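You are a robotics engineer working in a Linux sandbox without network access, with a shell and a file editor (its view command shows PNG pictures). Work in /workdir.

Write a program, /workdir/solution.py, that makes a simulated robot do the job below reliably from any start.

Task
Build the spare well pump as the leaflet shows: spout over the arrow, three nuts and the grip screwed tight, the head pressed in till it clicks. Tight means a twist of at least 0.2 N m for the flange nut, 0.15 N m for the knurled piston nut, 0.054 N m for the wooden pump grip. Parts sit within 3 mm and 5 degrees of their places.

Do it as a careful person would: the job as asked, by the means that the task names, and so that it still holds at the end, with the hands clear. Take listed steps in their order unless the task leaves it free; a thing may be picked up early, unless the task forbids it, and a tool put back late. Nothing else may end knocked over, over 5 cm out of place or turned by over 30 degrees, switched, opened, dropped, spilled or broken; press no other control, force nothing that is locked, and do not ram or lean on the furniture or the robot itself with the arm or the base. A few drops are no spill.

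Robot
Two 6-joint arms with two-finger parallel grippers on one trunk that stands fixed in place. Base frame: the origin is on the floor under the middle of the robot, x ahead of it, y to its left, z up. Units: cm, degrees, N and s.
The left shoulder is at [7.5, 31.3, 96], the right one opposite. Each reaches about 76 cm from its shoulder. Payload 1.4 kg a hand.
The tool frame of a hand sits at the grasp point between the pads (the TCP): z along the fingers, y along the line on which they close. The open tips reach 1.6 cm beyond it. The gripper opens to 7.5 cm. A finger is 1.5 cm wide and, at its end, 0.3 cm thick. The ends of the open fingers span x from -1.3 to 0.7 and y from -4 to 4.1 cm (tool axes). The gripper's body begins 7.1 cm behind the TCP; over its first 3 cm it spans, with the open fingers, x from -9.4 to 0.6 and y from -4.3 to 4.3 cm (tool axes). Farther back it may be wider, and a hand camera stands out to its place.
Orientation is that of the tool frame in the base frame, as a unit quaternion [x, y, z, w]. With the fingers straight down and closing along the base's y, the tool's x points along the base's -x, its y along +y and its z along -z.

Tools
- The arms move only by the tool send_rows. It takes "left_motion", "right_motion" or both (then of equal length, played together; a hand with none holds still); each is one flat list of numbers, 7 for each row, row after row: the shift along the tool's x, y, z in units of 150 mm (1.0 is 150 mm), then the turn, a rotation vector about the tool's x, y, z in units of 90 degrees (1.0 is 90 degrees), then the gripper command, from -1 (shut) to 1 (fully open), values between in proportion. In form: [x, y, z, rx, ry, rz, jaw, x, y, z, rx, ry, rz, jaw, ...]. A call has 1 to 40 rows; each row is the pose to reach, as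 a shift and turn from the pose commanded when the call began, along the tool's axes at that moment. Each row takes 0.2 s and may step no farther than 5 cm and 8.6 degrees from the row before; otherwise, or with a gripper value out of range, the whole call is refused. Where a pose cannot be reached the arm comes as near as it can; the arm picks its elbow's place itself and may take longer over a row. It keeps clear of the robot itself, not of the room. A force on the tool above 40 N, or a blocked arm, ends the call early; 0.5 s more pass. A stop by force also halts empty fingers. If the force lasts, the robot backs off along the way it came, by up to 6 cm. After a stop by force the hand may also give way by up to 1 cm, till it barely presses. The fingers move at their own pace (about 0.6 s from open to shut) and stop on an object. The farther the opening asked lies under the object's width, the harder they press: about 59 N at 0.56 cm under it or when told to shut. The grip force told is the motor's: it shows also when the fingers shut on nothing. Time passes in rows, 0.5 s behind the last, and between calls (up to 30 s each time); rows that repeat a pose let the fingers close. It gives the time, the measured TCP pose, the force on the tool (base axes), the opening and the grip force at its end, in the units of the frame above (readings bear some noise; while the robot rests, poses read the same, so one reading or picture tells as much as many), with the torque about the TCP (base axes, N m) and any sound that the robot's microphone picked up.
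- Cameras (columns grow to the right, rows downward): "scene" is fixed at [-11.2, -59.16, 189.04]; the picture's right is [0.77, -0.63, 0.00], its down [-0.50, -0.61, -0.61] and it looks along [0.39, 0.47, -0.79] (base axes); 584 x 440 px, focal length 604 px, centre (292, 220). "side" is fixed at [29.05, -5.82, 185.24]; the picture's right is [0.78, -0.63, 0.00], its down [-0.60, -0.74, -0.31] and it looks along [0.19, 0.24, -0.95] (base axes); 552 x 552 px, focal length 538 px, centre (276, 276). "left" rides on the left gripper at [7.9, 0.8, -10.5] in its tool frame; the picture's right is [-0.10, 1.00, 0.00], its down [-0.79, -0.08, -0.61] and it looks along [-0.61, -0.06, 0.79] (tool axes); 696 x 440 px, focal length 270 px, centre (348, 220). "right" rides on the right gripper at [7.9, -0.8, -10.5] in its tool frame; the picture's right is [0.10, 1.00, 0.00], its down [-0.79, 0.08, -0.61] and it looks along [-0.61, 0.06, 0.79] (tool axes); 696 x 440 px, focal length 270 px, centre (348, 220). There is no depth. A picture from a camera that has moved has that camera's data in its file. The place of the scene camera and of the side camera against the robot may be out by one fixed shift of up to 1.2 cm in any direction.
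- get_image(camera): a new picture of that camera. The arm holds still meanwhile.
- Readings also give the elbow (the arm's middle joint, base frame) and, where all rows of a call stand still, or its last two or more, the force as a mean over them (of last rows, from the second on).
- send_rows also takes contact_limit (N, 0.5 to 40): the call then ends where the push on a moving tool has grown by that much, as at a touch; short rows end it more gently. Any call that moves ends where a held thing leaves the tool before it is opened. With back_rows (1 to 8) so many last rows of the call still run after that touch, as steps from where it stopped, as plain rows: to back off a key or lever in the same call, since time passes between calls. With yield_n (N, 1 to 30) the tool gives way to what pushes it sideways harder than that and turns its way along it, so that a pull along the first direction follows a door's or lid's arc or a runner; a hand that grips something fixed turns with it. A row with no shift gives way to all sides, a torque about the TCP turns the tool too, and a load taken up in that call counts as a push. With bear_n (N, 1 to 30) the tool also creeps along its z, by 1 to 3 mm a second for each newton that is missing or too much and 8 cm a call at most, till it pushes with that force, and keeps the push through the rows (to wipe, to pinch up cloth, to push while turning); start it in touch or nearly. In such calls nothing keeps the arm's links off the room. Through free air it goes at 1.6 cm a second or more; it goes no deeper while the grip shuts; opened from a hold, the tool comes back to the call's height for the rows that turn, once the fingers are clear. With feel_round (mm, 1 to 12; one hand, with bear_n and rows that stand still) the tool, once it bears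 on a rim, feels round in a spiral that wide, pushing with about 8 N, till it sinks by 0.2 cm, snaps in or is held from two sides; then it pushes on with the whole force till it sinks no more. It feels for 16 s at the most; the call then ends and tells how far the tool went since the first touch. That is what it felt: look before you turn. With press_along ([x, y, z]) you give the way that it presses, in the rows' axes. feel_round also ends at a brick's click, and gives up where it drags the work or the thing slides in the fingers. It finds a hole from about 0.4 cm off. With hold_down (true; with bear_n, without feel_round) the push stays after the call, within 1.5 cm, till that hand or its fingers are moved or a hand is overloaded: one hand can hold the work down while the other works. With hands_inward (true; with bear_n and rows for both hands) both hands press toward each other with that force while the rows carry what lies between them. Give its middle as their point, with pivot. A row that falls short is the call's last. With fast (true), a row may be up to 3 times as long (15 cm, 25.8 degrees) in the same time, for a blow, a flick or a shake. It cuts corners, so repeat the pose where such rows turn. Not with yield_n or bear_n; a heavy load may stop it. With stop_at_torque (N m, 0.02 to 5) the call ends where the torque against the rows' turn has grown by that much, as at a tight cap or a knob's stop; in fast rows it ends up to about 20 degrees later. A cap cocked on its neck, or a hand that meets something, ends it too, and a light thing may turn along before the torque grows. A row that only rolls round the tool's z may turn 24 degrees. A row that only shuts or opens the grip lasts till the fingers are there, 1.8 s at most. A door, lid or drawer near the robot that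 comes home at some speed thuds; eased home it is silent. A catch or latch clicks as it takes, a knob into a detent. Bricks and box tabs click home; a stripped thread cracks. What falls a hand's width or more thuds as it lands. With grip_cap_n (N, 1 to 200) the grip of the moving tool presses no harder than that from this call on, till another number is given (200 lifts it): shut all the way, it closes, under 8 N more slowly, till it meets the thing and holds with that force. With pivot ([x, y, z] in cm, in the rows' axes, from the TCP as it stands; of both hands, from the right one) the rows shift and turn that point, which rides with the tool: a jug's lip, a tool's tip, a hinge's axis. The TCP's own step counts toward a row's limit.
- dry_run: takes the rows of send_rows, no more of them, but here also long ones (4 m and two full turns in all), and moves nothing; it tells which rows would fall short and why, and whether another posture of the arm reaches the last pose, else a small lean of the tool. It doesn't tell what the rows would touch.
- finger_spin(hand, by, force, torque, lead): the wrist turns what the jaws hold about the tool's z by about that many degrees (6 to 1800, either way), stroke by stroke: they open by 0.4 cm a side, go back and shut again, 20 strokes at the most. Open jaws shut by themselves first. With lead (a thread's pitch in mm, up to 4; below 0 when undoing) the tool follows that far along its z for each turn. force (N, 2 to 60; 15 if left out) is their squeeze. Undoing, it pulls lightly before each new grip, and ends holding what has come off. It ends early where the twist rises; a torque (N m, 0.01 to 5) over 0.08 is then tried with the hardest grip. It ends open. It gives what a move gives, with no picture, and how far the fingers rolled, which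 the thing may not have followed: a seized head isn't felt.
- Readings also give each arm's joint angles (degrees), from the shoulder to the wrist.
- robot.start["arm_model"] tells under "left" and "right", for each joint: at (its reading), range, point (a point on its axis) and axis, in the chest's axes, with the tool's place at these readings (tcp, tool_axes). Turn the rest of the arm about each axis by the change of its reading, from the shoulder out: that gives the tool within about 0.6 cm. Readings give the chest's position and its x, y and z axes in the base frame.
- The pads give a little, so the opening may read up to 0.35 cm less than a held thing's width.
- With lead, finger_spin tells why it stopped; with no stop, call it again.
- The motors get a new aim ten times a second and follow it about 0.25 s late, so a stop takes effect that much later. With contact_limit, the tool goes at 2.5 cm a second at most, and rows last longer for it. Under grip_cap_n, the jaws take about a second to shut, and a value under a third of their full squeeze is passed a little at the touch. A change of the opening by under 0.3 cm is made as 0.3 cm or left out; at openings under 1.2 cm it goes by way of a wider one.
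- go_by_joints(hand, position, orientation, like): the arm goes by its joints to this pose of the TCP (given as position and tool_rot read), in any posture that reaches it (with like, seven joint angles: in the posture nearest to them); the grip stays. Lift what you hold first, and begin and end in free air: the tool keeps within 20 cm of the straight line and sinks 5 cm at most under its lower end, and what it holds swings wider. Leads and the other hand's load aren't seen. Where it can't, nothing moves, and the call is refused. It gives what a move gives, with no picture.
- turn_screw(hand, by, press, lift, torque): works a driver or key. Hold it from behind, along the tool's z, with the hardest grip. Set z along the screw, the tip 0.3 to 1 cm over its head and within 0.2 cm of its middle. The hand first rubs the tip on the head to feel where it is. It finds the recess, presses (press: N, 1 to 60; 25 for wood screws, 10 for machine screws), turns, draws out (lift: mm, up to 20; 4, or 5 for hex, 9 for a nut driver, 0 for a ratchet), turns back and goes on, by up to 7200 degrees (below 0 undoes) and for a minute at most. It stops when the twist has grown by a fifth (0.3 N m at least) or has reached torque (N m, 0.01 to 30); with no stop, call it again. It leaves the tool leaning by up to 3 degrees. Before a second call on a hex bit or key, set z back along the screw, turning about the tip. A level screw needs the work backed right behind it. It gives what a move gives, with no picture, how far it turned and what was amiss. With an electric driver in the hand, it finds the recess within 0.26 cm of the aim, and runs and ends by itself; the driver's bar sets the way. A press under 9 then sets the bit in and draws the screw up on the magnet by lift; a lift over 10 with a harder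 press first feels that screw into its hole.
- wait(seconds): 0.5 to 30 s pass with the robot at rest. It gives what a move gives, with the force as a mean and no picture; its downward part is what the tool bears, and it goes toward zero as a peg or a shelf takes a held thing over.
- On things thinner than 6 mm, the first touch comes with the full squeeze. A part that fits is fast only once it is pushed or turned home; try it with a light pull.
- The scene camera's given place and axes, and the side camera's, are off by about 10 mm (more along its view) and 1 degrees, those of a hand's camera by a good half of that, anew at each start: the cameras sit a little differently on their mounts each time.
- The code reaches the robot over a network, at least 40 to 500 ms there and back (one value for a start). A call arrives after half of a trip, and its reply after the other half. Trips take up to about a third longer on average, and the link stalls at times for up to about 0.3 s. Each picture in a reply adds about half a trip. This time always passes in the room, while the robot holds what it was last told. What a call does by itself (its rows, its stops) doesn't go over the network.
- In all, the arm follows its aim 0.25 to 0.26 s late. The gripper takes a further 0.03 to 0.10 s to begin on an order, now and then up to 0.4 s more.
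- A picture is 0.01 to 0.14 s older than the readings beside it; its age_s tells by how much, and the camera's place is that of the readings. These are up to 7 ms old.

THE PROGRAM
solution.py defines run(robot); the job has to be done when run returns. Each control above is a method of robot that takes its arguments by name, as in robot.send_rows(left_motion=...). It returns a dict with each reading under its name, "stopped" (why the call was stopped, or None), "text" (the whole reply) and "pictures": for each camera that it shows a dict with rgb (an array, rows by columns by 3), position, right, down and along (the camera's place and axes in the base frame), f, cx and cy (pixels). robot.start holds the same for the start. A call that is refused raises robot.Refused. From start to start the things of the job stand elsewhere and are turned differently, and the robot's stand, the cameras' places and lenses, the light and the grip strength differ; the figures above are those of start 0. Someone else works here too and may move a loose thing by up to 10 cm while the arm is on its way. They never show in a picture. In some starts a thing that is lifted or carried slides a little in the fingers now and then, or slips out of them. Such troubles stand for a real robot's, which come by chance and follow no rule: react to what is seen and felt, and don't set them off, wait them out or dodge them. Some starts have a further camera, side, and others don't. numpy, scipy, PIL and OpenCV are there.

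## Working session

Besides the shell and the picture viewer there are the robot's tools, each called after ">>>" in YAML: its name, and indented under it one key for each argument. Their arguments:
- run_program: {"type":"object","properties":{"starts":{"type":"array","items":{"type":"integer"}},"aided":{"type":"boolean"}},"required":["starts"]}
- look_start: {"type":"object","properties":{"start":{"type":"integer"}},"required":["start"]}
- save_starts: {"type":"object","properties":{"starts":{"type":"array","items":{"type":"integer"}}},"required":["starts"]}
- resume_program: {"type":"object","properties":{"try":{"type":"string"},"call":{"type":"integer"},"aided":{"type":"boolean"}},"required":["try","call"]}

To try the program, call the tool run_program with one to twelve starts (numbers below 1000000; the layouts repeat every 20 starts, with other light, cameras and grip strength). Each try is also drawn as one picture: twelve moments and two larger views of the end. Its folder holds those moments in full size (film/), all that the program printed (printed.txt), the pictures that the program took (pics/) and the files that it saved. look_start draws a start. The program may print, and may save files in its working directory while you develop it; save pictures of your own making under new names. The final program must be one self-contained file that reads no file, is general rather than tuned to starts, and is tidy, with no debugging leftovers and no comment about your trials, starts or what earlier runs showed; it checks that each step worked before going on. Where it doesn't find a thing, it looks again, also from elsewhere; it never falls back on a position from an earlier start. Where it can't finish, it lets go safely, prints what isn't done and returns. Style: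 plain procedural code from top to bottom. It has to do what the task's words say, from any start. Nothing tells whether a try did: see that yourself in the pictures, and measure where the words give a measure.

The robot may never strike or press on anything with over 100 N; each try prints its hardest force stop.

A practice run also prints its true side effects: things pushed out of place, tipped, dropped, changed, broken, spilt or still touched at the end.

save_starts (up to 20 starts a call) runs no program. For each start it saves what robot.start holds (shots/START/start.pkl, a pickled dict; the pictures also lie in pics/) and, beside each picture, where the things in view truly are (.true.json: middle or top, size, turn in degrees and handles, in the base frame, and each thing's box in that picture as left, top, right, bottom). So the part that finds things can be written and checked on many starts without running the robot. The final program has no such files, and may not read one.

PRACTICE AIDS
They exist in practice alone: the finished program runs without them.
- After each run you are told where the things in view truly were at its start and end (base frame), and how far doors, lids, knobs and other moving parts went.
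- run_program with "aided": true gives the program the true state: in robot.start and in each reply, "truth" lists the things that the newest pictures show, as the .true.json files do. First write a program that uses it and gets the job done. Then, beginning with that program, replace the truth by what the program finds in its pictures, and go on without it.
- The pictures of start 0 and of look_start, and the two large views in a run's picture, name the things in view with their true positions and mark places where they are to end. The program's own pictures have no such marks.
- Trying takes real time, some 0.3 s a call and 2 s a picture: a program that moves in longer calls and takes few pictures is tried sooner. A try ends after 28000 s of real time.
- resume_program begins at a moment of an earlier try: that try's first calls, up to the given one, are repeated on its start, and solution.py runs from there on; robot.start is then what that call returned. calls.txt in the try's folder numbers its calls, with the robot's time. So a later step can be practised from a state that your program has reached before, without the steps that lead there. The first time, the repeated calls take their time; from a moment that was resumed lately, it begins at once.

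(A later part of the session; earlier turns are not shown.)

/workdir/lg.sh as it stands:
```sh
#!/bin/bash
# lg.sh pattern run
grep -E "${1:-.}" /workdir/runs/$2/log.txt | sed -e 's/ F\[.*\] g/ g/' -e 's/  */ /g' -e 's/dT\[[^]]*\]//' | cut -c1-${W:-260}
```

```bash
cd /workdir; W=260 ./lg.sh "." 058_start116 | sed -n '/>>>> screw the grip/,$p' | head -150
```

```text
>>>> screw the grip on
>> reach right grip (41.41 -20.46 76.27 h89.9 p45.1 r0.3)
>> park left
#824 t1208 l n8 (26.89 37.99 101.10 h-10.2 p20.1 r-0.3) lag[-0.07 0.06 0.12] [-0.1 -0.1 -0.1] g7.49/0.1 
#825 t1210 r n1 (46.99 -1.48 94.32 h39.3 p45.3 r0.2) lag[-0.03 -0.04 -0.09] [-0. 0.4 0.1] g4.02/0.1 
#826 t1212 r n8 (41.38 -23.41 79.15 h89.7 p45.2 r0.5) lag[-0.03 -0.1 0.05] [ 0. 0.1 -0.1] g4.02/0.0 
#827 look r  boar:454/99 barr:142/86 foot:389/85 grip:203/100 nut2:83/90 righ:194/98 |
>> expect grip 203/1.00/0.57
#828 t1214 r n2 (41.41 -21.34 77.42 h90.2 p45.1 r0.0) lag[0.06 0.03 0.11] [ 0.1 -0.4 0.1] g4.02/0.1 
#829 look r  boar:446/100 barr:130/82 foot:395/87 grip:260/98 nut2:77/96 righ:177/100 |
#830 t1215 r n1 (41.44 -20.36 76.42 h90.2 p44.9 r0.4) lag[ 0.1 -0.05 0.16] [-0.1 -0. 0.1] g4.02/0.0 
#831 t1216 r n1 (41.38 -20.27 76.35 h90.4 p44.9 r0.3) lag[0.05 0.03 0.15] [-0.2 -0.1 0.3] g4.02/0.2 
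#832 t1217 r n3 (41.40 -20.26 76.33 h90.3 p45.0 r0.2) lag[0.07 0.03 0.13] [-0.1 -0.1 0.2] g2.07/49.8 {'grip_cap_n': 200} 
#833 t1218 r n2 (41.28 -20.25 79.69 h90.3 p45.0 r0.4) lag[-0.07 -0. -0.07] [-0.1 0.2 0. ] g2.22/0.2 
#834 look r  boar:431/100 barr:164/83 foot:567/77 nut2:93/96 righ:114/18/t28! grip:294/37/t36! | grip d[0. 0.49 0.41] off[ -9.3 -24.14 -18.81] tilt1.6
>> expect grip 294/0.37/0.36
!!!! Trouble('the grip is not where it should be') ['screw_on_grip', 'bring_in', 'fetch', 'pick', 'expect']
>> free_hands 
>> set_down right grip
>> park left
#835 SLIP the grip has slipped out of the right hand stopped in row 1 (right hand): the held thing left the tool; the commanded pose is now the measured one [] r (41.38 -19.82 79.87 h90.2 p46.9 r0.6) g0.0/38.5
>> free_hands 
#836 t1223 r n2 (41.37 -19.78 79.91 h90.2 p47.0 r0.6) lag[0.01 0.04 0.05] [ 0.2 -0. 0. ] g1.4/0.1 {'grip_cap_n': 200} 
#837 t1224 r n3 (41.30 -22.75 82.41 h90.4 p46.9 r1.0) lag[-0.07 0.02 -0.16] [0.1 0.3 0.1] g1.4/0.0 
>> park left
>> park right
#838 t1227 r n11 (26.88 -38.28 100.74 h10.3 p19.5 r-0.8) lag[ 0. 0.09 -0.12] [ 0.2 -0.3 0.4] g1.4/0.1 
#839 t1230 l n8 (29.89 10.03 105.99 h-0.5 p18.0 r-0.2) lag[-0.09 0.02 -0. ] [-0.2 -0. -0.5] g0.0/38.4 
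#841 t1232 l n5 (33.91 15.15 100.23 h34.7 p10.4 r-0.2) lag[-0.08 0.14 0.24] [ 0. -0.5 -0.3] g7.49/0.0 
#843 t1235 l n5 (37.88 28.11 100.12 h0.1 p15.2 r0.1) lag[-0.11 0.11 0.13] [ 0.1 -0.2 0.1] g0.0/33.9 
#845 t1238 l n8 (35.91 22.07 101.14 h-64.6 p17.8 r0.3) lag[-0.08 0.06 0.14] [ 0.2 -0.2 0.4] g7.49/0.0 
>> park left
#847 t1240 l n7 (26.96 38.03 101.19 h-10.4 p20.3 r-0.0) lag[-0.03 0.04 0.21] [-0. -0.3 -0.4] g7.49/0.1 
#848 t1243 r n8 (30.05 -10.00 105.98 h0.2 p18.2 r0.1) lag[0.04 0.04 0.01] [ 0.2 -0.2 0.2] g0.0/38.9 
#850 t1246 r n5 (34.04 -15.07 100.07 h-34.7 p10.2 r0.1) lag[ 0.06 -0.05 0.09] [ 0. -0.3 0.3] g7.49/0.1 
#852 t1248 r n5 (37.84 -28.14 99.94 h-0.4 p15.0 r0.0) lag[-0.14 -0.14 -0.05] [ 0.1 -0. -0.4] g0.0/38.2 
#854 t1251 r n8 (35.97 -22.12 101.02 h64.8 p17.9 r-0.1) lag[-0. -0.12 0.03] [-0.1 -0.1 -0.2] g7.49/0.1 
>> park right
#856 t1253 r n7 (26.91 -37.92 100.99 h10.5 p19.9 r0.0) lag[-0.07 0.08 -0.01] [-0.1 0.1 0.5] g7.49/0.0 
>> search ['grip']
>> lay grip (34.59 -16.39 72.03 tilt0.0@0 yaw141.0)
>> search []
>> search []
>> search []
 foot (50.36 4.21 73.30 tilt0.0@-56 yaw-175.4) None 
 gasket (50.39 4.14 76.77 tilt0.2@44 yaw-175.5) foot 
 barrel (50.31 4.21 77.10 tilt0.1@-19 yaw-175.3) foot 
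 poppet (50.53 4.19 75.24 tilt0.6@-171 yaw-71.3) foot 
 nut1 (49.86 10.79 77.91 tilt0.4@117 yaw-54.0) foot 
 nut2 (50.90 -2.33 77.92 tilt1.0@-87 yaw53.9) foot 
 piston (50.33 4.21 79.33 tilt0.4@104 yaw37.9) barrel 
 seal (50.34 4.22 80.68 tilt0.6@72 yaw-73.1) piston 
 knurl (50.36 4.24 80.94 tilt0.4@34 yaw35.9) piston 
 head (50.34 4.21 88.89 tilt0.5@163 yaw-42.3) barrel 
 grip (34.95 -15.98 71.79 tilt0.1@48 yaw142.1) None 
== survey3 call 856 t 1253 real 2764
>>>> screw the grip on
>> reach left grip (34.96 -15.96 74.80 h-127.9 p40.1 r-0.0)
>> park right
#857 t1263 l n15 (34.67 -11.16 89.52 h-127.7 p39.9 r0.4) lag[-0.01 0.09 0.15] [-0.1 -0.5 0.2] g4.02/0.0 
#858 t1264 l n3 (36.54 -13.77 78.14 h-127.8 p40.0 r0.3) lag[0. 0.14 0.28] [-0.1 -0.3 0. ] g4.02/0.1 
#859 look l  boar:676/95 grip:236/95 left:327/97 |
>> expect grip 236/0.95/0.47
#860 t1266 l n2 (35.62 -15.25 76.17 h-128.2 p40.0 r0.0) lag[-0.06 0.06 0.22] [ 0.1 -0.1 -0.3] g4.02/0.1 
#861 look l  boar:650/99 grip:319/92 left:327/96 |
#862 t1267 l n1 (34.92 -15.98 75.22 h-128.1 p39.9 r-0.1) lag[-0.17 0.09 0.43] [ 0.2 -0.1 -0.3] g4.02/0.4 
#863 t1268 l n1 (34.94 -16.14 74.98 h-127.5 p40.2 r-0.4) lag[-0.29 0.04 0.57] [0.3 0.3 0.1] g4.02/0.2 
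#864 t1269 l n1 (34.95 -16.15 74.97 h-127.5 p40.6 r-0.3) lag[-0.34 0.02 0.65] [-0. 0.7 0.2] g3.98/0.1 
#865 t1269 l n1 (34.99 -16.13 74.95 h-128.0 p40.5 r-0.1) lag[-0.35 0.01 0.7 ] [-0.2 0.6 -0.2] g3.98/0.1 
#866 t1270 l n1 (35.05 -16.09 74.91 h-128.0 p40.7 r-0.2) lag[-0.32 0.04 0.72] [-0.4 0.9 -0.3] g3.98/0.1 
#867 t1272 l n3 (35.42 -16.46 74.94 h-128.2 p40.6 r1.0) lag[ 0.05 -0.32 0.77] [-1. -0.1 -0.5] g2.11/50.4 {'grip_cap_n': 200} 
#868 t1273 l n2 (35.57 -16.45 77.84 h-128.3 p40.3 r1.1) lag[-0.13 0.07 -0.01] [ 0.3 0.1 -0.1] g2.11/49.6 
#869 look l  boar:714/100 left:248/91 grip:278/41/t6! | grip d[-0.06 0.08 -0.04] off[-14.7 -20.62 -21.18] tilt0.6
>> expect grip 278/0.41/0.06
!!!! Trouble('the grip is not where it should be') ['screw_on_grip', 'bring_in', 'fetch', 'pick', 'expect']
>> free_hands 
>> set_down left grip
>> park right
#870 t1277 l n5 (41.28 -20.12 78.54 h-90.5 p40.4 r0.1) lag[-0.13 0.13 0.12] [ 0.2 0.1 -0. ] g2.11/49.9 
#871 look l  boar:635/100 left:248/81 grip:300/36/t7! | grip d[0.04 0.03 0.04] off[ -9. -24.31 -20.37] tilt0.1
#872 t1280 l n1 (41.21 -20.11 77.09 h-90.5 p40.3 r0.4) lag[-0.17 0.09 0.24] [ 0.1 -0.2 -0.1] g2.11/50.5 
#873 t1281 l n1 (41.39 -20.21 76.79 h-90.5 p40.2 r0.4) lag[-0.15 0.09 0.14] [ 0.2 -0.4 -0.2] g2.11/50.1 
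#874 t1282 l n3 (41.37 -20.19 76.24 h-90.5 p40.3 r0.3) lag[-0.18 0.12 0.24] [ 0.2 -0.3 -0.3] g2.11/50.4 
#875 t1283 l n2 (41.42 -20.28 76.23 h-90.5 p40.2 r0.4) lag[-0.13 0.03 0.23] [ 0.2 -0.3 -0.2] g3.98/0.0 {'grip_cap_n': 200} 
#876 t1284 l n3 (41.18 -17.53 79.20 h-90.3 p39.8 r-0.2) lag[-0.23 0.16 -0.1 ] [0.4 0.6 0.1] g3.98/0.0 
>> lay grip (41.38 -20.12 73.24 tilt0.1@-10 yaw179.9)
#877 look l  boar:641/100 grip:173/76 left:326/99 |
>> expect grip 173/0.76/0.60
>> park right
>> park left
#878 t1286 l n2 (40.03 -16.06 79.70 h-78.2 p41.5 r0.5) lag[-0.12 0.02 0.04] [ 0. -0.2 -0.1] g3.98/0.1 
#879 t1290 l n16 (27.00 37.99 101.19 h-9.7 p20.4 r-0.1) lag[-0.06 0.07 0.08] [ 0.1 -0. 0.1] g3.98/0.1 
#880 t1292 l n3 (36.04 44.02 99.22 h-25.0 p19.9 r0.3) lag[0.05 0.02 0.22] [ 0.3 -0.1 0. ] g7.49/0.0 
#882 t1294 l n5 (43.81 29.97 98.19 h-35.0 p25.0 r0.1) lag[-0.17 -0.04 0.19] [ 0.1 -0.1 0. ] g0.0/36.8 
#884 t1296 l n5 (29.92 19.98 98.28 h-10.3 p0.3 r-0.3) lag[-0.07 -0.03 0.28] [-0.3 0. -0.3] g7.49/0.0 
#886 t1298 l n4 (37.90 8.12 102.28 h-15.2 p25.1 r0.0) lag[-0.09 0.11 0.29] [-0. -0.1 -0.2] g0.0/38.3 
>> park left
#888 t1301 l n9 (27.00 37.96 101.26 h-9.8 p20.1 r-0.1) lag[ 0.01 -0.04 0.26] [-0.1 -0.2 0.2] g0.0/38.4 
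#889 t1303 r n3 (35.95 -44.07 98.97 h24.7 p19.9 r-0.2) lag[-0.03 -0.07 -0.02] [-0.2 -0. -0.3] g7.49/0.1 
#891 t1305 r n5 (43.96 -30.17 98.11 h35.0 p25.0 r0.2) lag[-0.02 -0.17 0.12] [ 0.1 0.1 -0. ] g0.0/38.5 
#893 t1308 r n5 (29.95 -20.02 98.04 h10.0 p0.1 r0.1) lag[-0.03 0. 0.04] [ 0.1 -0. -0. ] g7.49/0.1 
#895 t1310 r n4 (38.01 -8.04 101.99 h15.0 p24.9 r-0.1) lag[ 0.02 -0.02 0. ] [-0.1 -0. 0. ] g0.0/34.6 
>> park right
#897 t1313 r n9 (27.01 -38.06 100.96 h9.9 p19.8 r0.1) lag[ 0.04 -0.07 -0.04] [ 0.1 0.1 -0.1] g0.0/34.3 
>> nudged ['grip']
>> search []
>> search []
>> search []
>> search []
 foot (50.35 4.25 73.30 tilt0.0@-48 yaw-175.4) None 
 gasket (50.38 4.19 76.77 tilt0.2@44 yaw-175.5) foot 
 barrel (50.30 4.25 77.10 tilt0.1@-15 yaw-175.4) foot 
 poppet (50.52 4.23 75.24 tilt0.6@-171 yaw-71.4) foot 
 nut1 (49.85 10.83 77.90 tilt0.4@114 yaw-54.1) foot 
 nut2 (50.89 -2.29 77.92 tilt0.9@-87 yaw53.9) foot 
 piston (50.31 4.24 79.33 tilt0.4@100 yaw37.9) barrel 
 seal (50.33 4.25 80.68 tilt0.6@71 yaw-73.1) piston 
 knurl (50.34 4.27 80.94 tilt0.4@35 yaw35.9) piston 
 head (50.33 4.24 88.90 tilt0.6@162 yaw-42.4) barrel 
 grip (41.41 -22.50 73.01 tilt1.8@-104 yaw171.7) None 
== survey4 call 897 t 1313 real 2877
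>>>> screw the grip on
>> reach right grip (41.38 -22.63 76.03 h81.7 p46.8 r-0.2)
>> park left
#898 t1317 r n10 (40.92 -25.61 78.75 h81.3 p46.7 r-0.3) lag[ 0. -0.09 0.01] [-0. -0.2 -0.3] g4.02/0.1 
#899 look r  boar:1000/100 barr:160/90 foot:298/89 righ:198/100 grip:189/35/t44! |
>> expect grip 189/0.35/0.44
!!!! Trouble('the grip is not where it should be') ['screw_on_grip', 'bring_in', 'fetch', 'pick', 'reach', 'expect']
dev: stop after Trouble('the grip is not where it should be')
```

```bash
cd /workdir; python dev/mont.py 058_start116 827 829 834 859 869 871 877 899 -s 0.5 -n 3
```

```text
(no output)
```

View /workdir/v/a.png

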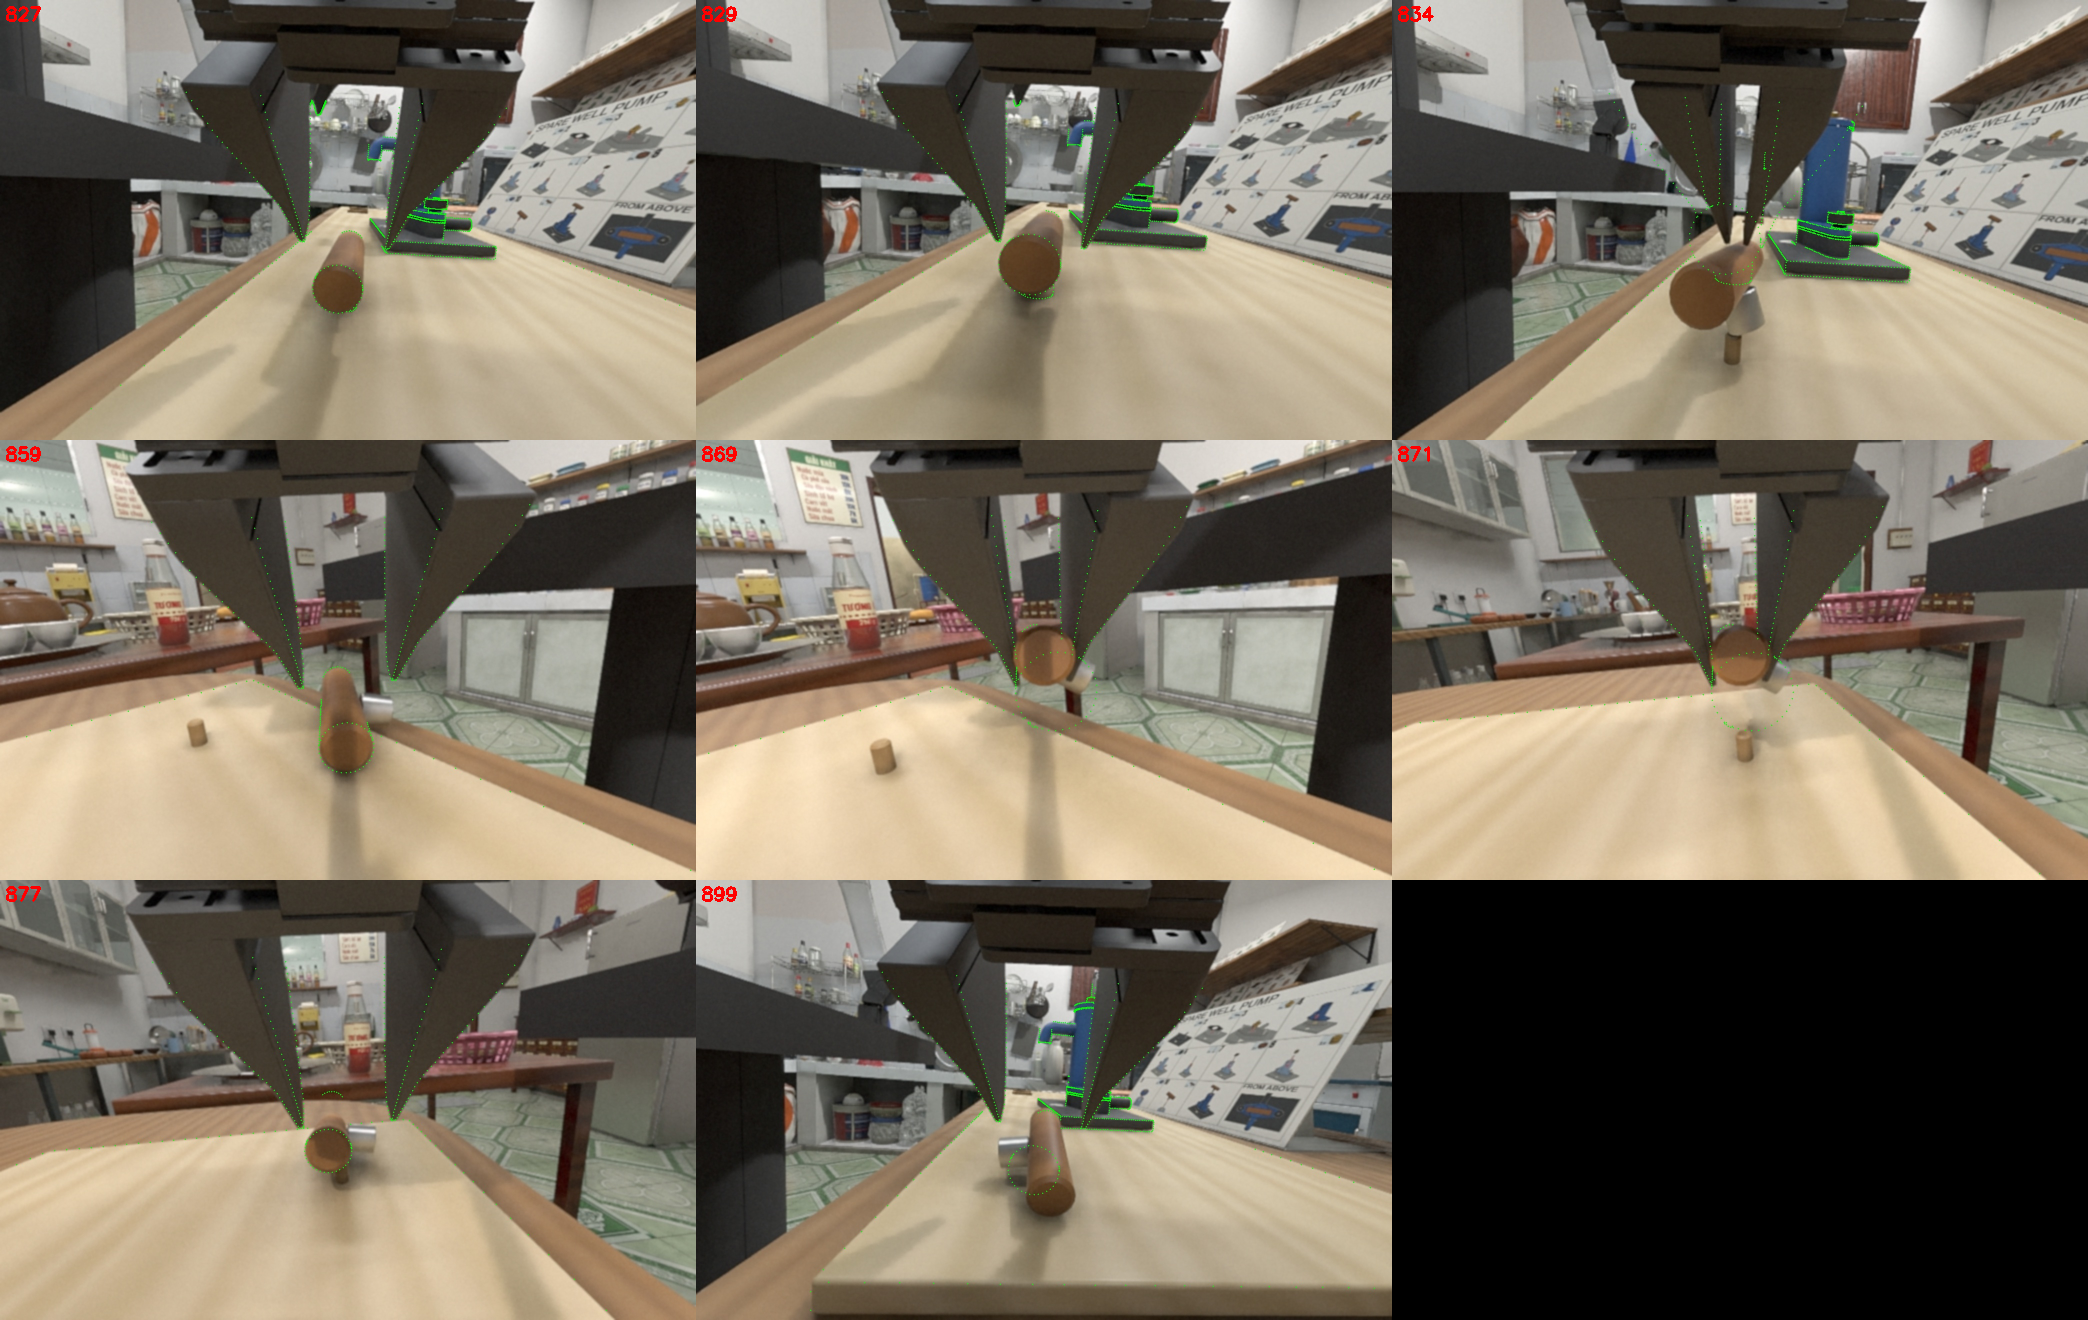

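```bash
cd /workdir; ls runs | tail -50 | tr '\n' ' '; echo; grep -l "slipped" runs/*/printed.txt | while read f; do echo "$f: $(grep slipped $f | tr '\n' '|')"; done; echo; for r in runs/05*; do echo "$r $(grep -c '>> reach' $r/log.txt 2>/dev/null) reaches, last: $(grep '>>>>' $r/log.txt 2>/dev/null| tail -1)"; done
```

```text
036_start1 037_start1 038_start1 039_start1 040_start1 041_start1 042_start1 043_start1 044_start1 045_start1 046_start1 047_start0 047_start13 047_start2 047_start6 048_start1 048_start13 048_start15 048_start9 049_start1 049_start13 049_start15 049_start9 050_start1 051_start1 051_start13 051_start15 051_start9 052_start0 052_start19 052_start2 052_start6 053_start0 053_start15 053_start19 053_start2 054_start100 054_start103 054_start106 054_start119 055_start100 056_start119 057_start104 057_start107 057_start108 057_start110 058_start102 058_start109 058_start112 058_start116 
runs/049_start13/printed.txt: While trying to bring the foot within reach: the nut2 has slipped out of the left hand.|
runs/051_start1/printed.txt: While trying to put the first flange nut on: the nut1 has slipped out of the left hand.|
runs/053_start15/printed.txt: While trying to lay the gasket on: the gasket has slipped out of the left hand.|
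runs/057_start104/printed.txt: While trying to bring the foot within reach: the piston has slipped out of the left hand.|dev: stop after Trouble('the piston has slipped out of the left hand')|
runs/058_start102/printed.txt: While trying to bring the foot within reach: the nut2 has slipped out of the left hand.|
runs/058_start109/printed.txt: While trying to put the knurled nut on: the knurl has slipped out of the right hand.|
runs/058_start116/printed.txt: While trying to screw the grip on: the grip has slipped out of the right hand.|

runs/050_start1 0 reaches, last: 
runs/051_start1 19 reaches, last: >>>> screw the grip on
runs/051_start13 13 reaches, last: >>>> put the seal on
runs/051_start15 20 reaches, last: >>>> put the knurled nut on
runs/051_start9 16 reaches, last: >>>> screw the grip on
runs/052_start0 12 reaches, last: >>>> set the barrel on
runs/052_start19 9 reaches, last: >>>> set the barrel on
runs/052_start2 3 reaches, last: >>>> bring the foot within reach
runs/052_start6 14 reaches, last: >>>> lay the gasket on
runs/053_start0 17 reaches, last: >>>> put the second flange nut on
runs/053_start15 22 reaches, last: >>>> screw the grip on
runs/053_start19 9 reaches, last: >>>> put the piston in
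runs/053_start2 21 reaches, last: >>>> screw the grip on
runs/054_start100 15 reaches, last: >>>> put the second flange nut on
runs/054_start103 17 reaches, last: >>>> screw the grip on
runs/054_start106 26 reaches, last: >>>> screw the grip on
runs/054_start119 11 reaches, last: >>>> put the piston in
runs/055_start100 1 reaches, last: >>>> put the second flange nut on
runs/056_start119 4 reaches, last: >>>> put the piston in
runs/057_start104 2 reaches, last: >>>> bring the foot within reach
runs/057_start107 19 reaches, last: >>>> press the head in
runs/057_start108 13 reaches, last: >>>> put the piston in
runs/057_start110 9 reaches, last: >>>> put the poppet in
runs/058_start102 15 reaches, last: >>>> put the second flange nut on
runs/058_start109 17 reaches, last: >>>> screw the grip on
runs/058_start112 17 reaches, last: >>>> screw the grip on
runs/058_start116 27 reaches, last: >>>> screw the grip on
```

```bash
cd /workdir; cat src/b_shapes.py src/h_move.py
```

```text
# ---------------------------------------------------------------- the shapes of the parts and of the hand

# The rod's grey is either dark or bright like steel, which also stands for all other colours.
WOOD, DARK, BLUE, BRASS, LEATHER, HANDLE, TABLE, GREY, STEEL = range(9)
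STUD_Y, STUD_TOP, FLANGE_TOP, GASKET_WIDTH, BARREL_HEIGHT, ROD_TOP = 6.6, 6.4, 3.5, 6.16, 12.45, 16.5
ALONG_X, ALONG_Y = turn(Y, 90), turn(X, -90)
OPEN = 7.5


def flange_outline():
    a = np.linspace(-1.32, 1.32, 11)
    end = np.c_[-1.28 * np.sin(a), STUD_Y + 1.28 * np.cos(a)]
    return np.vstack([(3.08, 0), end, (-3.08, 0), -end])


def gasket_shape(squash):
    """The rubber gasket, narrowed to some share of its width as it is between the fingers."""
    scale = (squash, 1, 1)
    holes = [circle(1.9, 0.3)] + [circle(0.54, 0.3, y=y, corners=16) for y in (STUD_Y, -STUD_Y)]
    return shape([slab(flange_outline() * scale[:2], 0, 0.3, DARK)] + [mark(hole * scale) for hole in holes], 0.3)


SHAPES = {
    'board': shape([slab(rectangle(-15.9, 15.9, -41.9, 41.9), -1.2, 0, WOOD, rims=(False, True))], 1.0),
    'foot': shape([slab(rectangle(-6.12, 6.12, -9.95, 9.95), 0, 1.42, DARK),
                   slab(flange_outline(), 1.42, FLANGE_TOP, DARK),
                   tube(0.36, FLANGE_TOP, STUD_TOP - 0.05, STEEL, y=STUD_Y),
                   tube(0.36, FLANGE_TOP, STUD_TOP - 0.05, STEEL, y=-STUD_Y),
                   tube(0.92, -7.5, -2.5, DARK, x=-2.5, frame=ALONG_X, rims=(True, False)),
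                   mark(circle(1.05, FLANGE_TOP)), mark(level([(3.43, 1.28), (3.43, -1.28), (5.5, 0)], 1.42))], 0.3),
    'gasket': gasket_shape(1.0),
    'barrel': shape([slab(flange_outline(), 0, 0.74, BLUE), tube(2.78, 0.74, BARREL_HEIGHT, BLUE),
                     tube(0.92, 2.3, 6.2, BLUE, x=-9.55, frame=ALONG_X, rims=(False, False)),
                     tube(0.92, 7.18, 9.4, BLUE, x=7.13, rims=(True, False)),
                     mark(circle(2.22, BARREL_HEIGHT)), mark(circle(0.51, 0.74, y=STUD_Y, corners=16)),
                     mark(circle(0.51, 0.74, y=-STUD_Y, corners=16))], 0.3),
    'poppet': shape([tube(0.87, 0, 1.54, BRASS, rims=(True, False)), tube(1.52, 1.54, 1.94, BRASS),
                     tube(0.63, 1.94, 3.23, BRASS)], 0.2),
    'nut': shape([tube(0.79, 0, 0.5, DARK, rims=(True, False)), tube(1.31, 0.5, 1.57, DARK),
                  mark(circle(0.4, 1.57, corners=16))], 0.2),
    'piston': shape([tube(2.03, 0, 1.39, BRASS), tube(0.39, 1.39, ROD_TOP - 0.05, GREY)], 0.3),
    'seal': shape([tube(2.12, 0, 1.35, LEATHER)], 0.2),
    'knurl': shape([tube(1.19, 0, 2.58, BRASS), mark(circle(0.39, 2.58, corners=16)),
                    mark(circle(0.39, 0, corners=16), -1)], 0.2),
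    'head': shape([tube(2.1, 0, 0.78, BLUE, rims=(True, False)), tube(2.88, 0.78, 1.5, BLUE),
                   tube(1.03, 1.5, 2.73, BRASS), mark(circle(0.43, 2.73, corners=16))], 0.2),
    'grip': shape([tube(0.86, 0, 1.8, STEEL, rims=(True, False)),
                   tube(1.08, -4.43, 4.43, HANDLE, y=-2.77, frame=ALONG_Y)], 0.2),
}
SHAPES['nut1'] = SHAPES['nut2'] = SHAPES['nut']
DISC = shape([tube(2.03, 0, 1.39, BRASS)], 0.3)
FAR_STUD = {key: shape([tube(1.3, 0, STUD_TOP, STEEL, y=y)], 5.0) for key, y in (('stud1', STUD_Y), ('stud2', -STUD_Y))}
LARGE_PARTS = ('foot', 'barrel', 'gasket', 'head', 'grip')
SMALL_PARTS = ('piston', 'poppet', 'knurl', 'seal', 'nut1', 'nut2')
PARTS = ('foot', 'gasket', 'barrel', 'poppet', 'nut1', 'nut2', 'piston', 'seal', 'knurl', 'head', 'grip')

# Cuts through a finger: z, x of its back and of its front, y of its inner and of its outer face.
FINGER_CUTS = ((-6.1, -7.5, 0.92, 0.15, 2.3), (-4.66, -5.57, 0.91, 0.15, 2.0), (-2.98, -3.92, 0.92, 0.06, 1.29),
               (-1.32, -2.76, 0.89, 0.02, 0.61), (1.24, -0.56, 0.87, -0.04, 0.16), (1.6, -0.26, 0.69, 0.0, 0.16))


def finger_shape(side, cuts):
    outlines = [level(rectangle(back, front, *sorted((side * inner, side * outer))), z)
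                for z, back, front, inner, outer in cuts]
    return shape([loft(low, high, DARK, rims=(False, high is outlines[-1]))
                  for low, high in zip(outlines, outlines[1:])], 0.25)


FINGERS = {side: finger_shape(side, FINGER_CUTS) for side in (1, -1)}
CARRIAGE = shape([slab(rectangle(-9.4, 0.9, -3.6, 3.6), -10, -5.9, DARK)], 5.0)


def hand_bodies(T, gap):
    """The two fingers and their carriages."""
    return [(body, T @ shift(y=side * (gap / 2 + out))) for side in (1, -1)
            for body, out in ((FINGERS[side], 0), (CARRIAGE, -0.6))]



# ---------------------------------------------------------------- moving and looking

TRIM_LIMIT = np.array([1.5, 1.5, 1.5, 4, 4, 4])
# Degrees by which each joint trails its command per N m.
GIVE = np.degrees(1 / np.array([360, 360, 360, 13.5, 13.5, 13.5]))
WEIGHTS = {'barrel': 4.0, 'piston': 2.1, 'knurl': 0.7, 'head': 0.7, 'poppet': 0.6}
# A thing counts as lost once it has been missed in this many pictures in a row.
MISSES = 3


def note(reply):
    world.reply = reply
    world.clicked |= 'snap' in reply['text'] or 'click' in reply['text']
    for hand in HANDS:
        note_pose(hand, read_pose(reply, hand))
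        world.gap[hand] = reply[hand + '_finger_gap']


def send(legs, **options):
    """Plays rows of (commanded pose, opening) for one hand or both, and tells whether all of them ran."""
    motion = {}
    for hand, rows in legs.items():
        back = inverse(world.sent[hand])
        motion[hand + '_motion'] = [float(value) for T, gap in rows
                                    for value in (*step_of(back @ T) / (15, 15, 15, 90, 90, 90), 2 * gap / OPEN - 1)]
    reply = world.robot.send_rows(**motion, **options)
    note(reply)
    done = not reply['stopped'] and 'out of reach' not in reply['text']
    for hand, rows in legs.items():
        world.sent[hand], world.jaw[hand] = rows[-1]
        if not done:
            world.trim[hand] = np.eye(4)
            world.sent[hand] = command(hand, where(hand))
    for hand, grasp in list(world.grasp.items()):
        if world.gap[hand] < grasp.least or not grasp.squeeze and reply[hand + '_grip_force'] < 1:
            release(hand)
            world.misses[grasp.part] = MISSES
            raise Trouble(f'the {grasp.part} has slipped out of the {hand} hand')
    return done


def command(hand, T, point=0 * Z, force=0 * Z):
    """The pose to send so that a hand's soft joints bear its load at T, and put a force on a point."""
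    reading, lift = reading_for(hand, T) @ world.trim[hand], sum(WEIGHTS.get(name, 0) for name in carried(hand)) * Z
    q = joints(hand, reading)[0]
    ideal, axes, _ = chain(hand, q)
    torques = np.degrees(axes.T @ np.r_[force + lift, np.cross(point, force) + np.cross(T[:3, 3], lift)]) / 100
    return chain(hand, q + torques * (GIVE + world.errors[hand][12:18]))[0] @ inverse(ideal) @ reading


def play(hand, poses, gap):
    return all(send({hand: [(T, gap) for T in poses[i:i + 40]]}) for i in range(0, len(poses), 40))


def go(hand, T, gap=None, step=2.0):
    """Moves a hand straight to a pose."""
    return play(hand, glide(world.sent[hand], command(hand, T), step, 8.2), world.jaw[hand] if gap is None else gap)


def miss(hand, T):
    """How far a hand is from a pose, with 8 degrees counted as a centimetre."""
    step = step_of(inverse(where(hand)) @ T)
    return max(norm(step[:3]), norm(step[3:]) / 8)


def settle(hand, T, marks, tolerance, upward=0.4):
    """Moves through free air until the marks, given in the tool's axes, truly are where the pose T puts them."""
    for _ in range(8):
        if not go(hand, T) or norm((apply(T, marks) - apply(where(hand), marks)) * (1, 1, upward)).max() < tolerance:
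            break
        step = step_of(inverse(where(hand)) @ T)
        trim = step_of(world.trim[hand]) + step * (0.9 if norm(step[:3]) > 0.3 else 0.4)
        world.trim[hand] = pose(trim.clip(-TRIM_LIMIT, TRIM_LIMIT))


def push(hand, stations):
    """Takes a hand through stations of (pose, point, force on that point)."""
    poses = [world.sent[hand]]
    for station in stations:
        poses += glide(poses[-1], command(hand, *station), 1.0, 3.0)
    return play(hand, poses[1:] + 3 * poses[-1:], world.jaw[hand])


def set_jaws(hand, gap, rows=1, **options):
    send({hand: [(world.sent[hand], min(gap, OPEN))] * rows}, **options)


def gets_to(hand, goal, gap):
    """Takes a hand through free air to a pose, and tells whether it got there."""
    way = find_way(hand, goal, world.gap[hand] if gap is None else max(gap, world.gap[hand]))
    world.trim[hand] = np.eye(4)
    if way is None or not all(go(hand, T, gap, 4.0) for T in way):
        return False
    lag = step_of(inverse(world.read[hand]) @ world.sent[hand])
    if not carried(hand) and (norm(lag[:3]) > 0.4 or norm(lag[3:]) > 1.2):
        # Rows count from the pose last commanded, which a stop leaves in doubt; a free arm shows it.
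        world.sent[hand] = world.read[hand]
        go(hand, goal)
    return True


def travel(hand, goal, gap=None, first=True):
    """Takes a hand to a pose; if need be, the other hand gets out of the way."""
    for attempt in range(3):
        if gets_to(hand, goal, gap):
            return
        if attempt == 0 and first and not carried(OTHER[hand]):
            park(OTHER[hand], False)
    raise Trouble(f'the {hand} hand finds no free way')


def park(hand, first=True):
    T = aim((27, 38 * SIDE[hand], 101), -10 * SIDE[hand], 20)
    if miss(hand, T) > 3:
        travel(hand, T, None, first)


def park_both():
    for hand in sorted(HANDS, key=lambda hand: -where(hand)[1, 3] * SIDE[hand]):
        park(hand)


def make_room(hand):
    if not carried(OTHER[hand]):
        park(OTHER[hand])


def picture(hand):
    squeezed = [world.gap[holder] + 0.1 for holder, grasp in world.grasp.items() if grasp.part == 'gasket']
    SHAPES['gasket'] = gasket_shape(min(squeezed + [GASKET_WIDTH]) / GASKET_WIDTH)
    view = new_view(hand, world.robot.get_image(camera=hand)['pictures'][hand])
    paint(view)
    return view


def count_misses(report):
    for name, verdict in report.items():
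        if name in PARTS and verdict.size > 40 and not verdict.vague:
            world.misses[name] = world.misses[name] + 1 if poor(verdict) else 0


def look(hand):
    view = picture(hand)
    view.report = digest(view)
    count_misses(view.report)
    return view


def look_both(hand):
    return look(OTHER[hand]), look(hand)


def watch(hand, point, across=None):
    """Sets a hand's camera on a point, looking across a direction, or else across the other hand's line of sight."""
    poses = [aim(point, heading, pitch) @ shift(-1.5, 0, -far)
             for heading in range(-120, 121, 10) for pitch in (35, 50, 65, 80) for far in (7, 11, 15, 20)]
    partner, choices = where(OTHER[hand]), []
    bodies = hand_bodies(partner, world.gap[OTHER[hand]]) + obstacles(carried(OTHER[hand]))
    sight = unit((point - apply(partner, LENS[OTHER[hand]][:3, 3])) * (1, 1, 0)) if across is None else across
    for T, room in zip(poses, clearance(hand, poses, OPEN, obstacles(), other=partner)):
        if room > 2:
            eye = apply(T, LENS[hand][:3, 3])
            way = unit(point - eye)
            marks = point - 1.2 * way + np.outer((-0.5, 0, 0.5), np.cross(way, Z)) + 0.3 * Z
            score = (1 - abs(way @ sight) - 0.5 * abs(way[2] + 0.4) - hidden(eye, marks, bodies).mean()
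                     - 0.03 * norm(point - eye) + 0.1 * min(room, 5) - 0.002 * miss(hand, T))
            choices.append((score, T))
    choices.sort(key=lambda entry: -entry[0])
    if not any(miss(hand, T) < 2 or gets_to(hand, T, OPEN) for _, T in choices[:30:6]):
        raise Trouble(f'the {hand} hand finds no place to watch from')
```

```bash
cd /workdir; for r in 049_start13 051_start1 053_start15 057_start104 058_start102 058_start109; do echo "=== $r"; W=210 ./lg.sh "." $r | grep -B7 -A0 "!!!! Trouble('the [a-z0-9]* has slipped"; done; echo; grep -h "!!!!" runs/05[1-8]*/log.txt | cut -c1-170 | sort | uniq -c | sort -rn
```

```text
=== 049_start13
>> expect nut2 211/0.90/0.91
#23 t46 l n2 (40.46 -6.15 76.03 h0.2 p50.0 r-0.1) lag[-0.04 -0.14 0.04] [-0. -0.1 0.1] g4.39/0.2 
#24 look l  head:234/92 foot:802/82 knur:62/99 pist:128/98 nut1:61/98 nut2:239/89 left:289/92 boar:102/0/t100! |
#25 t47 l n1 (41.73 -6.06 74.92 h0.2 p50.0 r0.1) lag[ 0.08 -0.05 -0.11] [ 0.1 0. -0. ] g4.39/0.1 
#26 t48 l n1 (41.66 -6.06 74.87 h0.1 p49.9 r0.1) lag[ 0.03 -0.09 -0.2 ] [ 0.1 0.2 -0.1] g4.39/0.1 
#27 t49 l n1 (41.64 -5.99 74.99 h0.1 p50.0 r0.1) lag[ 0.02 -0.04 -0.15] [ 0.2 0.1 -0.2] g4.39/0.0 
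#28 t51 l n3 (41.69 -6.01 75.02 h0.1 p50.1 r0.0) lag[ 0.07 -0.06 -0.11] [ 0.1 -0. -0.2] g2.45/25.9 {'grip_cap_n': 30} 
!!!! Trouble('the nut2 has slipped out of the left hand') ['place_foot', 'move_aside', 'pick', 'go', 'play', '<genexpr>', 'send', 'send']
=== 051_start1
=== 053_start15
#120 t160 l n17 (51.88 44.35 79.01 h89.6 p24.3 r-0.2) lag[-0.01 0.1 0.04] [-0.4 0. -0.3] g7.47/0.1 
#121 look l  boar:483/100 barr:1091/93 gask:1004/97 left:293/100 |
>> expect gasket 1004/0.97/0.97
#122 t161 l n2 (51.83 45.32 76.68 h89.9 p24.6 r-0.4) lag[ 0.09 -0.04 0.05] [-0.2 -0.4 -0.1] g7.47/0.1 
#123 look l  boar:462/96 barr:820/87 gask:1114/83 left:293/100 |
#124 t162 l n1 (51.74 45.97 75.34 h89.9 p24.6 r0.0) lag[-0.01 -0.02 0.07] [-0.2 0. -0.2] g7.47/0.2 
#125 t164 l n3 (51.73 46.02 75.34 h90.0 p24.6 r-0.0) lag[-0.01 0.03 0.07] [-0.2 -0. -0.1] g5.4/4.3 stopped in row 3 (left hand): the held thing left the tool; the commanded pose is now the measured one 
!!!! Trouble('the gasket has slipped out of the left hand') ['lay_in', 'bring_in', 'fetch', 'pick', 'go', 'play', '<genexpr>', 'send', 'send']
=== 057_start104
>> expect piston 366/0.98/1.00
#30 t65 l n2 (45.06 -16.40 89.31 h-89.3 p70.6 r-0.1) lag[-0.15 0.04 0.31] [-0.5 -0.1 -0.3] g2.61/0.1 
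#31 look l  boar:166/100 pist:397/98 left:241/86 |
#32 t67 l n1 (45.19 -17.83 88.83 h-89.7 p70.6 r-0.2) lag[-0.04 0.03 0.34] [-0.5 -0. -0.1] g2.61/0.0 
#33 t68 l n1 (45.28 -17.86 88.61 h-89.7 p70.3 r-0.0) lag[-0. 0.02 0.43] [-0.7 -0.1 -0.2] g2.61/0.1 
#34 t69 l n1 (45.26 -17.85 88.55 h-89.8 p70.4 r-0.1) lag[-0.01 0.02 0.43] [-0.8 -0.1 -0.4] g2.61/0.0 
#35 t70 l n3 (45.22 -17.80 88.38 h-89.5 p70.0 r-0.1) lag[-0.05 0.07 0.26] [-0.4 -0.1 -0. ] g0.7/55.5 {'grip_cap_n': 200} 
!!!! Trouble('the piston has slipped out of the left hand') ['place_foot', 'move_aside', 'pick', 'go', 'play', '<genexpr>', 'send', 'send']
--
#65 look l  boar:231/100 head:124/99 grip:68/85 pist:380/99 left:241/87 |
>> expect piston 380/0.99/1.00
#66 t131 l n2 (44.92 -16.44 89.07 h-91.0 p69.6 r-0.3) lag[-0.18 -0.22 0.03] [ 0.5 0. -0.2] g2.57/0.0 
#67 look l  boar:195/100 head:99/90 pist:409/98 left:241/93 |
#68 t133 l n1 (44.88 -17.87 88.47 h-91.2 p69.9 r-0.4) lag[-0.19 -0.24 -0.05] [ 0.2 0.2 -0.4] g2.57/0.0 
#69 t134 l n1 (45.07 -17.72 88.51 h-90.9 p69.9 r-0.3) lag[-0.19 -0.31 -0.06] [ 0.3 0.2 -0.5] g2.57/0.0 
#70 t136 l n3 (45.06 -17.67 88.47 h-90.6 p69.9 r-0.0) lag[-0.19 -0.26 -0.09] [ 0.3 0. -0.3] g0.7/55.9 {'grip_cap_n': 200} 
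!!!! Trouble('the piston has slipped out of the left hand') ['place_foot', 'move_aside', 'pick', 'go', 'play', '<genexpr>', 'send', 'send']
=== 058_start102
#114 t158 l n3 (52.35 3.50 75.05 h0.7 p50.1 r-0.1) lag[-0.07 -0.03 -0.01] [-0.1 -0. 0.1] g2.53/30.9 {'grip_cap_n': 30} 
#115 t159 l n2 (52.29 3.50 78.38 h0.7 p50.0 r0.0) lag[-0.06 -0.01 -0.16] [ 0.1 0.1 -0.1] g2.53/30.8 
#116 look l  head:271/89 foot:1124/84 pist:463/85 nut2:236/97 left:237/94 | nut2 d[-0.01 0.04 0.03] off[-9.71 -9.03 -3.04] tilt1.1
>> expect nut2 236/0.97/0.42
>> set_down left nut2
>> park right
#117 SLIP the nut2 has slipped out of the left hand stopped in row 5 (left hand): the held thing left the tool; the commanded pose is now the measured one [] l (51.06 -2.06 77.87 h-29.9 p49.5 r-0.0) g0.0/40.2
!!!! Trouble('the nut2 has slipped out of the left hand') ['place_foot', 'move_aside', 'set_down', 'travel', 'gets_to', '<genexpr>', 'go', 'play', '<genexpr>', 'send', 'send']
=== 058_start109
#440 t680 r n1 (45.79 -17.12 75.90 h-54.8 p50.3 r-0.0) lag[-0.05 -0.14 -0.05] [-0.3 -0.1 -0.4] g4.21/0.0 
#441 t680 r n1 (45.86 -17.08 75.88 h-54.3 p50.3 r0.0) lag[ 0.02 -0.15 -0.1 ] [-0.3 -0.3 -0.1] g4.21/0.0 
#442 t682 r n3 (45.92 -17.04 75.89 h-54.4 p50.4 r0.0) lag[ 0.08 -0.11 -0.08] [-0.5 -0.3 -0.1] g2.34/39.1 {'grip_cap_n': 40} 
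#443 t684 r n2 (45.97 -17.07 79.38 h-54.4 p50.3 r0.1) lag[-0.06 -0.05 -0.14] [ 0.2 0.2 -0.2] g2.34/39.3 
#444 look r  boar:527/97 head:321/95 foot:157/100 grip:247/83 knur:229/92 righ:211/81 | knurl d[ 0.05 -0.03 -0.03] off[ -5.69 -20.67 -19.09] tilt2.0
>> expect knurl 229/0.92/0.64
#445 SLIP the knurl has slipped out of the right hand stopped in row 8 (right hand): the held thing left the tool; the commanded pose is now the measured one ['heard: thud'] r (47.59 -5.73 93.39 h3.8 p49.7 r-0.
!!!! Trouble('the knurl has slipped out of the right hand') ['thread_on', 'bring_in', 'fetch', 'travel', 'gets_to', '<genexpr>', 'go', 'play', '<genexpr>', 'send', 'send']

      5 !!!! Trouble('the knurl is not where it should be') ['thread_on', 'bring_in', 'reach', 'expect']
      4 !!!! Trouble('the nut2 is out of reach') ['put_on_nut', 'bring_in', 'fetch', 'move_aside']
      4 !!!! Trouble('the barrel is not where it should be') ['lay_in', 'expect']
      3 !!!! Trouble('the right hand finds no free way') ['lay_in', 'bring_in', 'fetch', 'watch', 'travel']
      3 !!!! Trouble('the poppet is not where it should be') ['lay_in', 'bring_in', 'fetch', 'pick', 'reach', 'expect']
      3 !!!! Trouble('the piston is not where it should be') ['place_foot', 'move_aside', 'set_down', 'expect']
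      3 !!!! Trouble('the nut1 does not get tight') ['tighten_nuts', 'tighten']
      3 !!!! Trouble('no hand can bring the nut2 to its place') ['put_on_nut', 'bring_in', 'fetch']
      2 !!!! Trouble('the piston is out of reach') ['insert_piston', 'bring_in', 'fetch', 'move_aside', 'stand_piston']
      2 !!!! Trouble('the piston is not where it should be') ['place_foot', 'move_aside', 'pick', 'reach', 'expect']
      2 !!!! Trouble('the piston is not where it should be') ['insert_piston', 'bring_in', 'fetch', 'move_aside', 'stand_piston', 'draw_piston', 'reach', 'expect']
      2 !!!! Trouble('the piston has slipped out of the left hand') ['place_foot', 'move_aside', 'pick', 'go', 'play', '<genexpr>', 'send', 'send']
      2 !!!! Trouble('the head does not go in') ['press_head', 'bring_in', 'enter']
      2 !!!! Trouble('the grip is not where it should be') ['screw_on_grip', 'bring_in', 'fetch', 'pick', 'expect']
      2 !!!! Trouble('the barrel does not go in') ['lay_in', 'bring_in', 'enter']
      2 !!!! Stop() ['screw_on_grip', 'three_strokes', 'send', 'send']
      1 !!!! Trouble('the seal is not where it should be') ['tighten_knurl', 'expect']
      1 !!!! Trouble('the seal has swung too far in the fingers') ['thread_on', 'bring_in', 'fetch']
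      1 !!!! Trouble('the right hand finds no free way') ['place_foot', 'drag', 'reach', 'travel', 'park', 'travel']
      1 !!!! Trouble('the poppet is not where it should be') ['place_foot', 'move_aside', 'pick', 'reach', 'expect']
      1 !!!! Trouble('the poppet is not between the fingers') ['lay_in', 'bring_in', 'fetch', 'pick', 'take_hold', 'shut_on']
      1 !!!! Trouble('the piston is not where it should be') ['screw_on_grip', 'begin_strokes', 'expect']
      1 !!!! Trouble('the piston is not where it should be') ['insert_piston', 'bring_in', 'fetch', 'pick', 'reach', 'expect']
      1 !!!! Trouble('the piston is not where it should be') ['insert_piston', 'bring_in', 'fetch', 'move_aside', 'stand_piston', 'reach', 'expect']
      1 !!!! Trouble('the piston is not between the fingers') ['screw_on_grip', 'shut_on']
      1 !!!! Trouble('the nut2 is not where it should be') ['put_on_nut', 'bring_in', 'fetch', 'move_aside', 'set_down', 'expect']
      1 !!!! Trouble('the nut2 has slipped out of the left hand') ['place_foot', 'move_aside', 'set_down', 'travel', 'gets_to', '<genexpr>', 'go', 'play', '<genexpr>', 'send', 's
      1 !!!! Trouble('the nut2 does not run down its thread') ['tighten_nuts', 'run_down']
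      1 !!!! Trouble('the nut2 does not get tight') ['tighten_nuts', 'tighten']
      1 !!!! Trouble('the nut1 is not where it should be') ['put_on_nut', 'bring_in', 'fetch', 'pick', 'reach', 'expect']
      1 !!!! Trouble('the nut1 does not go in') ['put_on_nut', 'bring_in', 'enter']
      1 !!!! Trouble('the knurl is not where it should be') ['tighten_knurl', 'run_down', 'begin_strokes', 'expect']
      1 !!!! Trouble('the knurl has slipped out of the right hand') ['thread_on', 'bring_in', 'fetch', 'travel', 'gets_to', '<genexpr>', 'go', 'play', '<genexpr>', 'send', 'send'
      1 !!!! Trouble('the knurl does not slide down the rod') ['thread_on']
      1 !!!! Trouble('the grip is not where it should be') ['screw_on_grip', 'bring_in', 'fetch', 'pick', 'reach', 'expect']
      1 !!!! Trouble('the grip has swung too far in the fingers') ['screw_on_grip', 'bring_in', 'fetch']
      1 !!!! Trouble('the gasket has slipped out of the left hand') ['lay_in', 'bring_in', 'fetch', 'pick', 'go', 'play', '<genexpr>', 'send', 'send']
      1 !!!! Trouble('the fingers press too hard on the rod') ['insert_piston', 'bring_in', 'fetch', 'move_aside', 'stand_piston']
      1 !!!! Trouble('the barrel is not where it should be') ['lay_in', 'bring_in', 'fetch', 'pick', 'reach', 'expect']
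```

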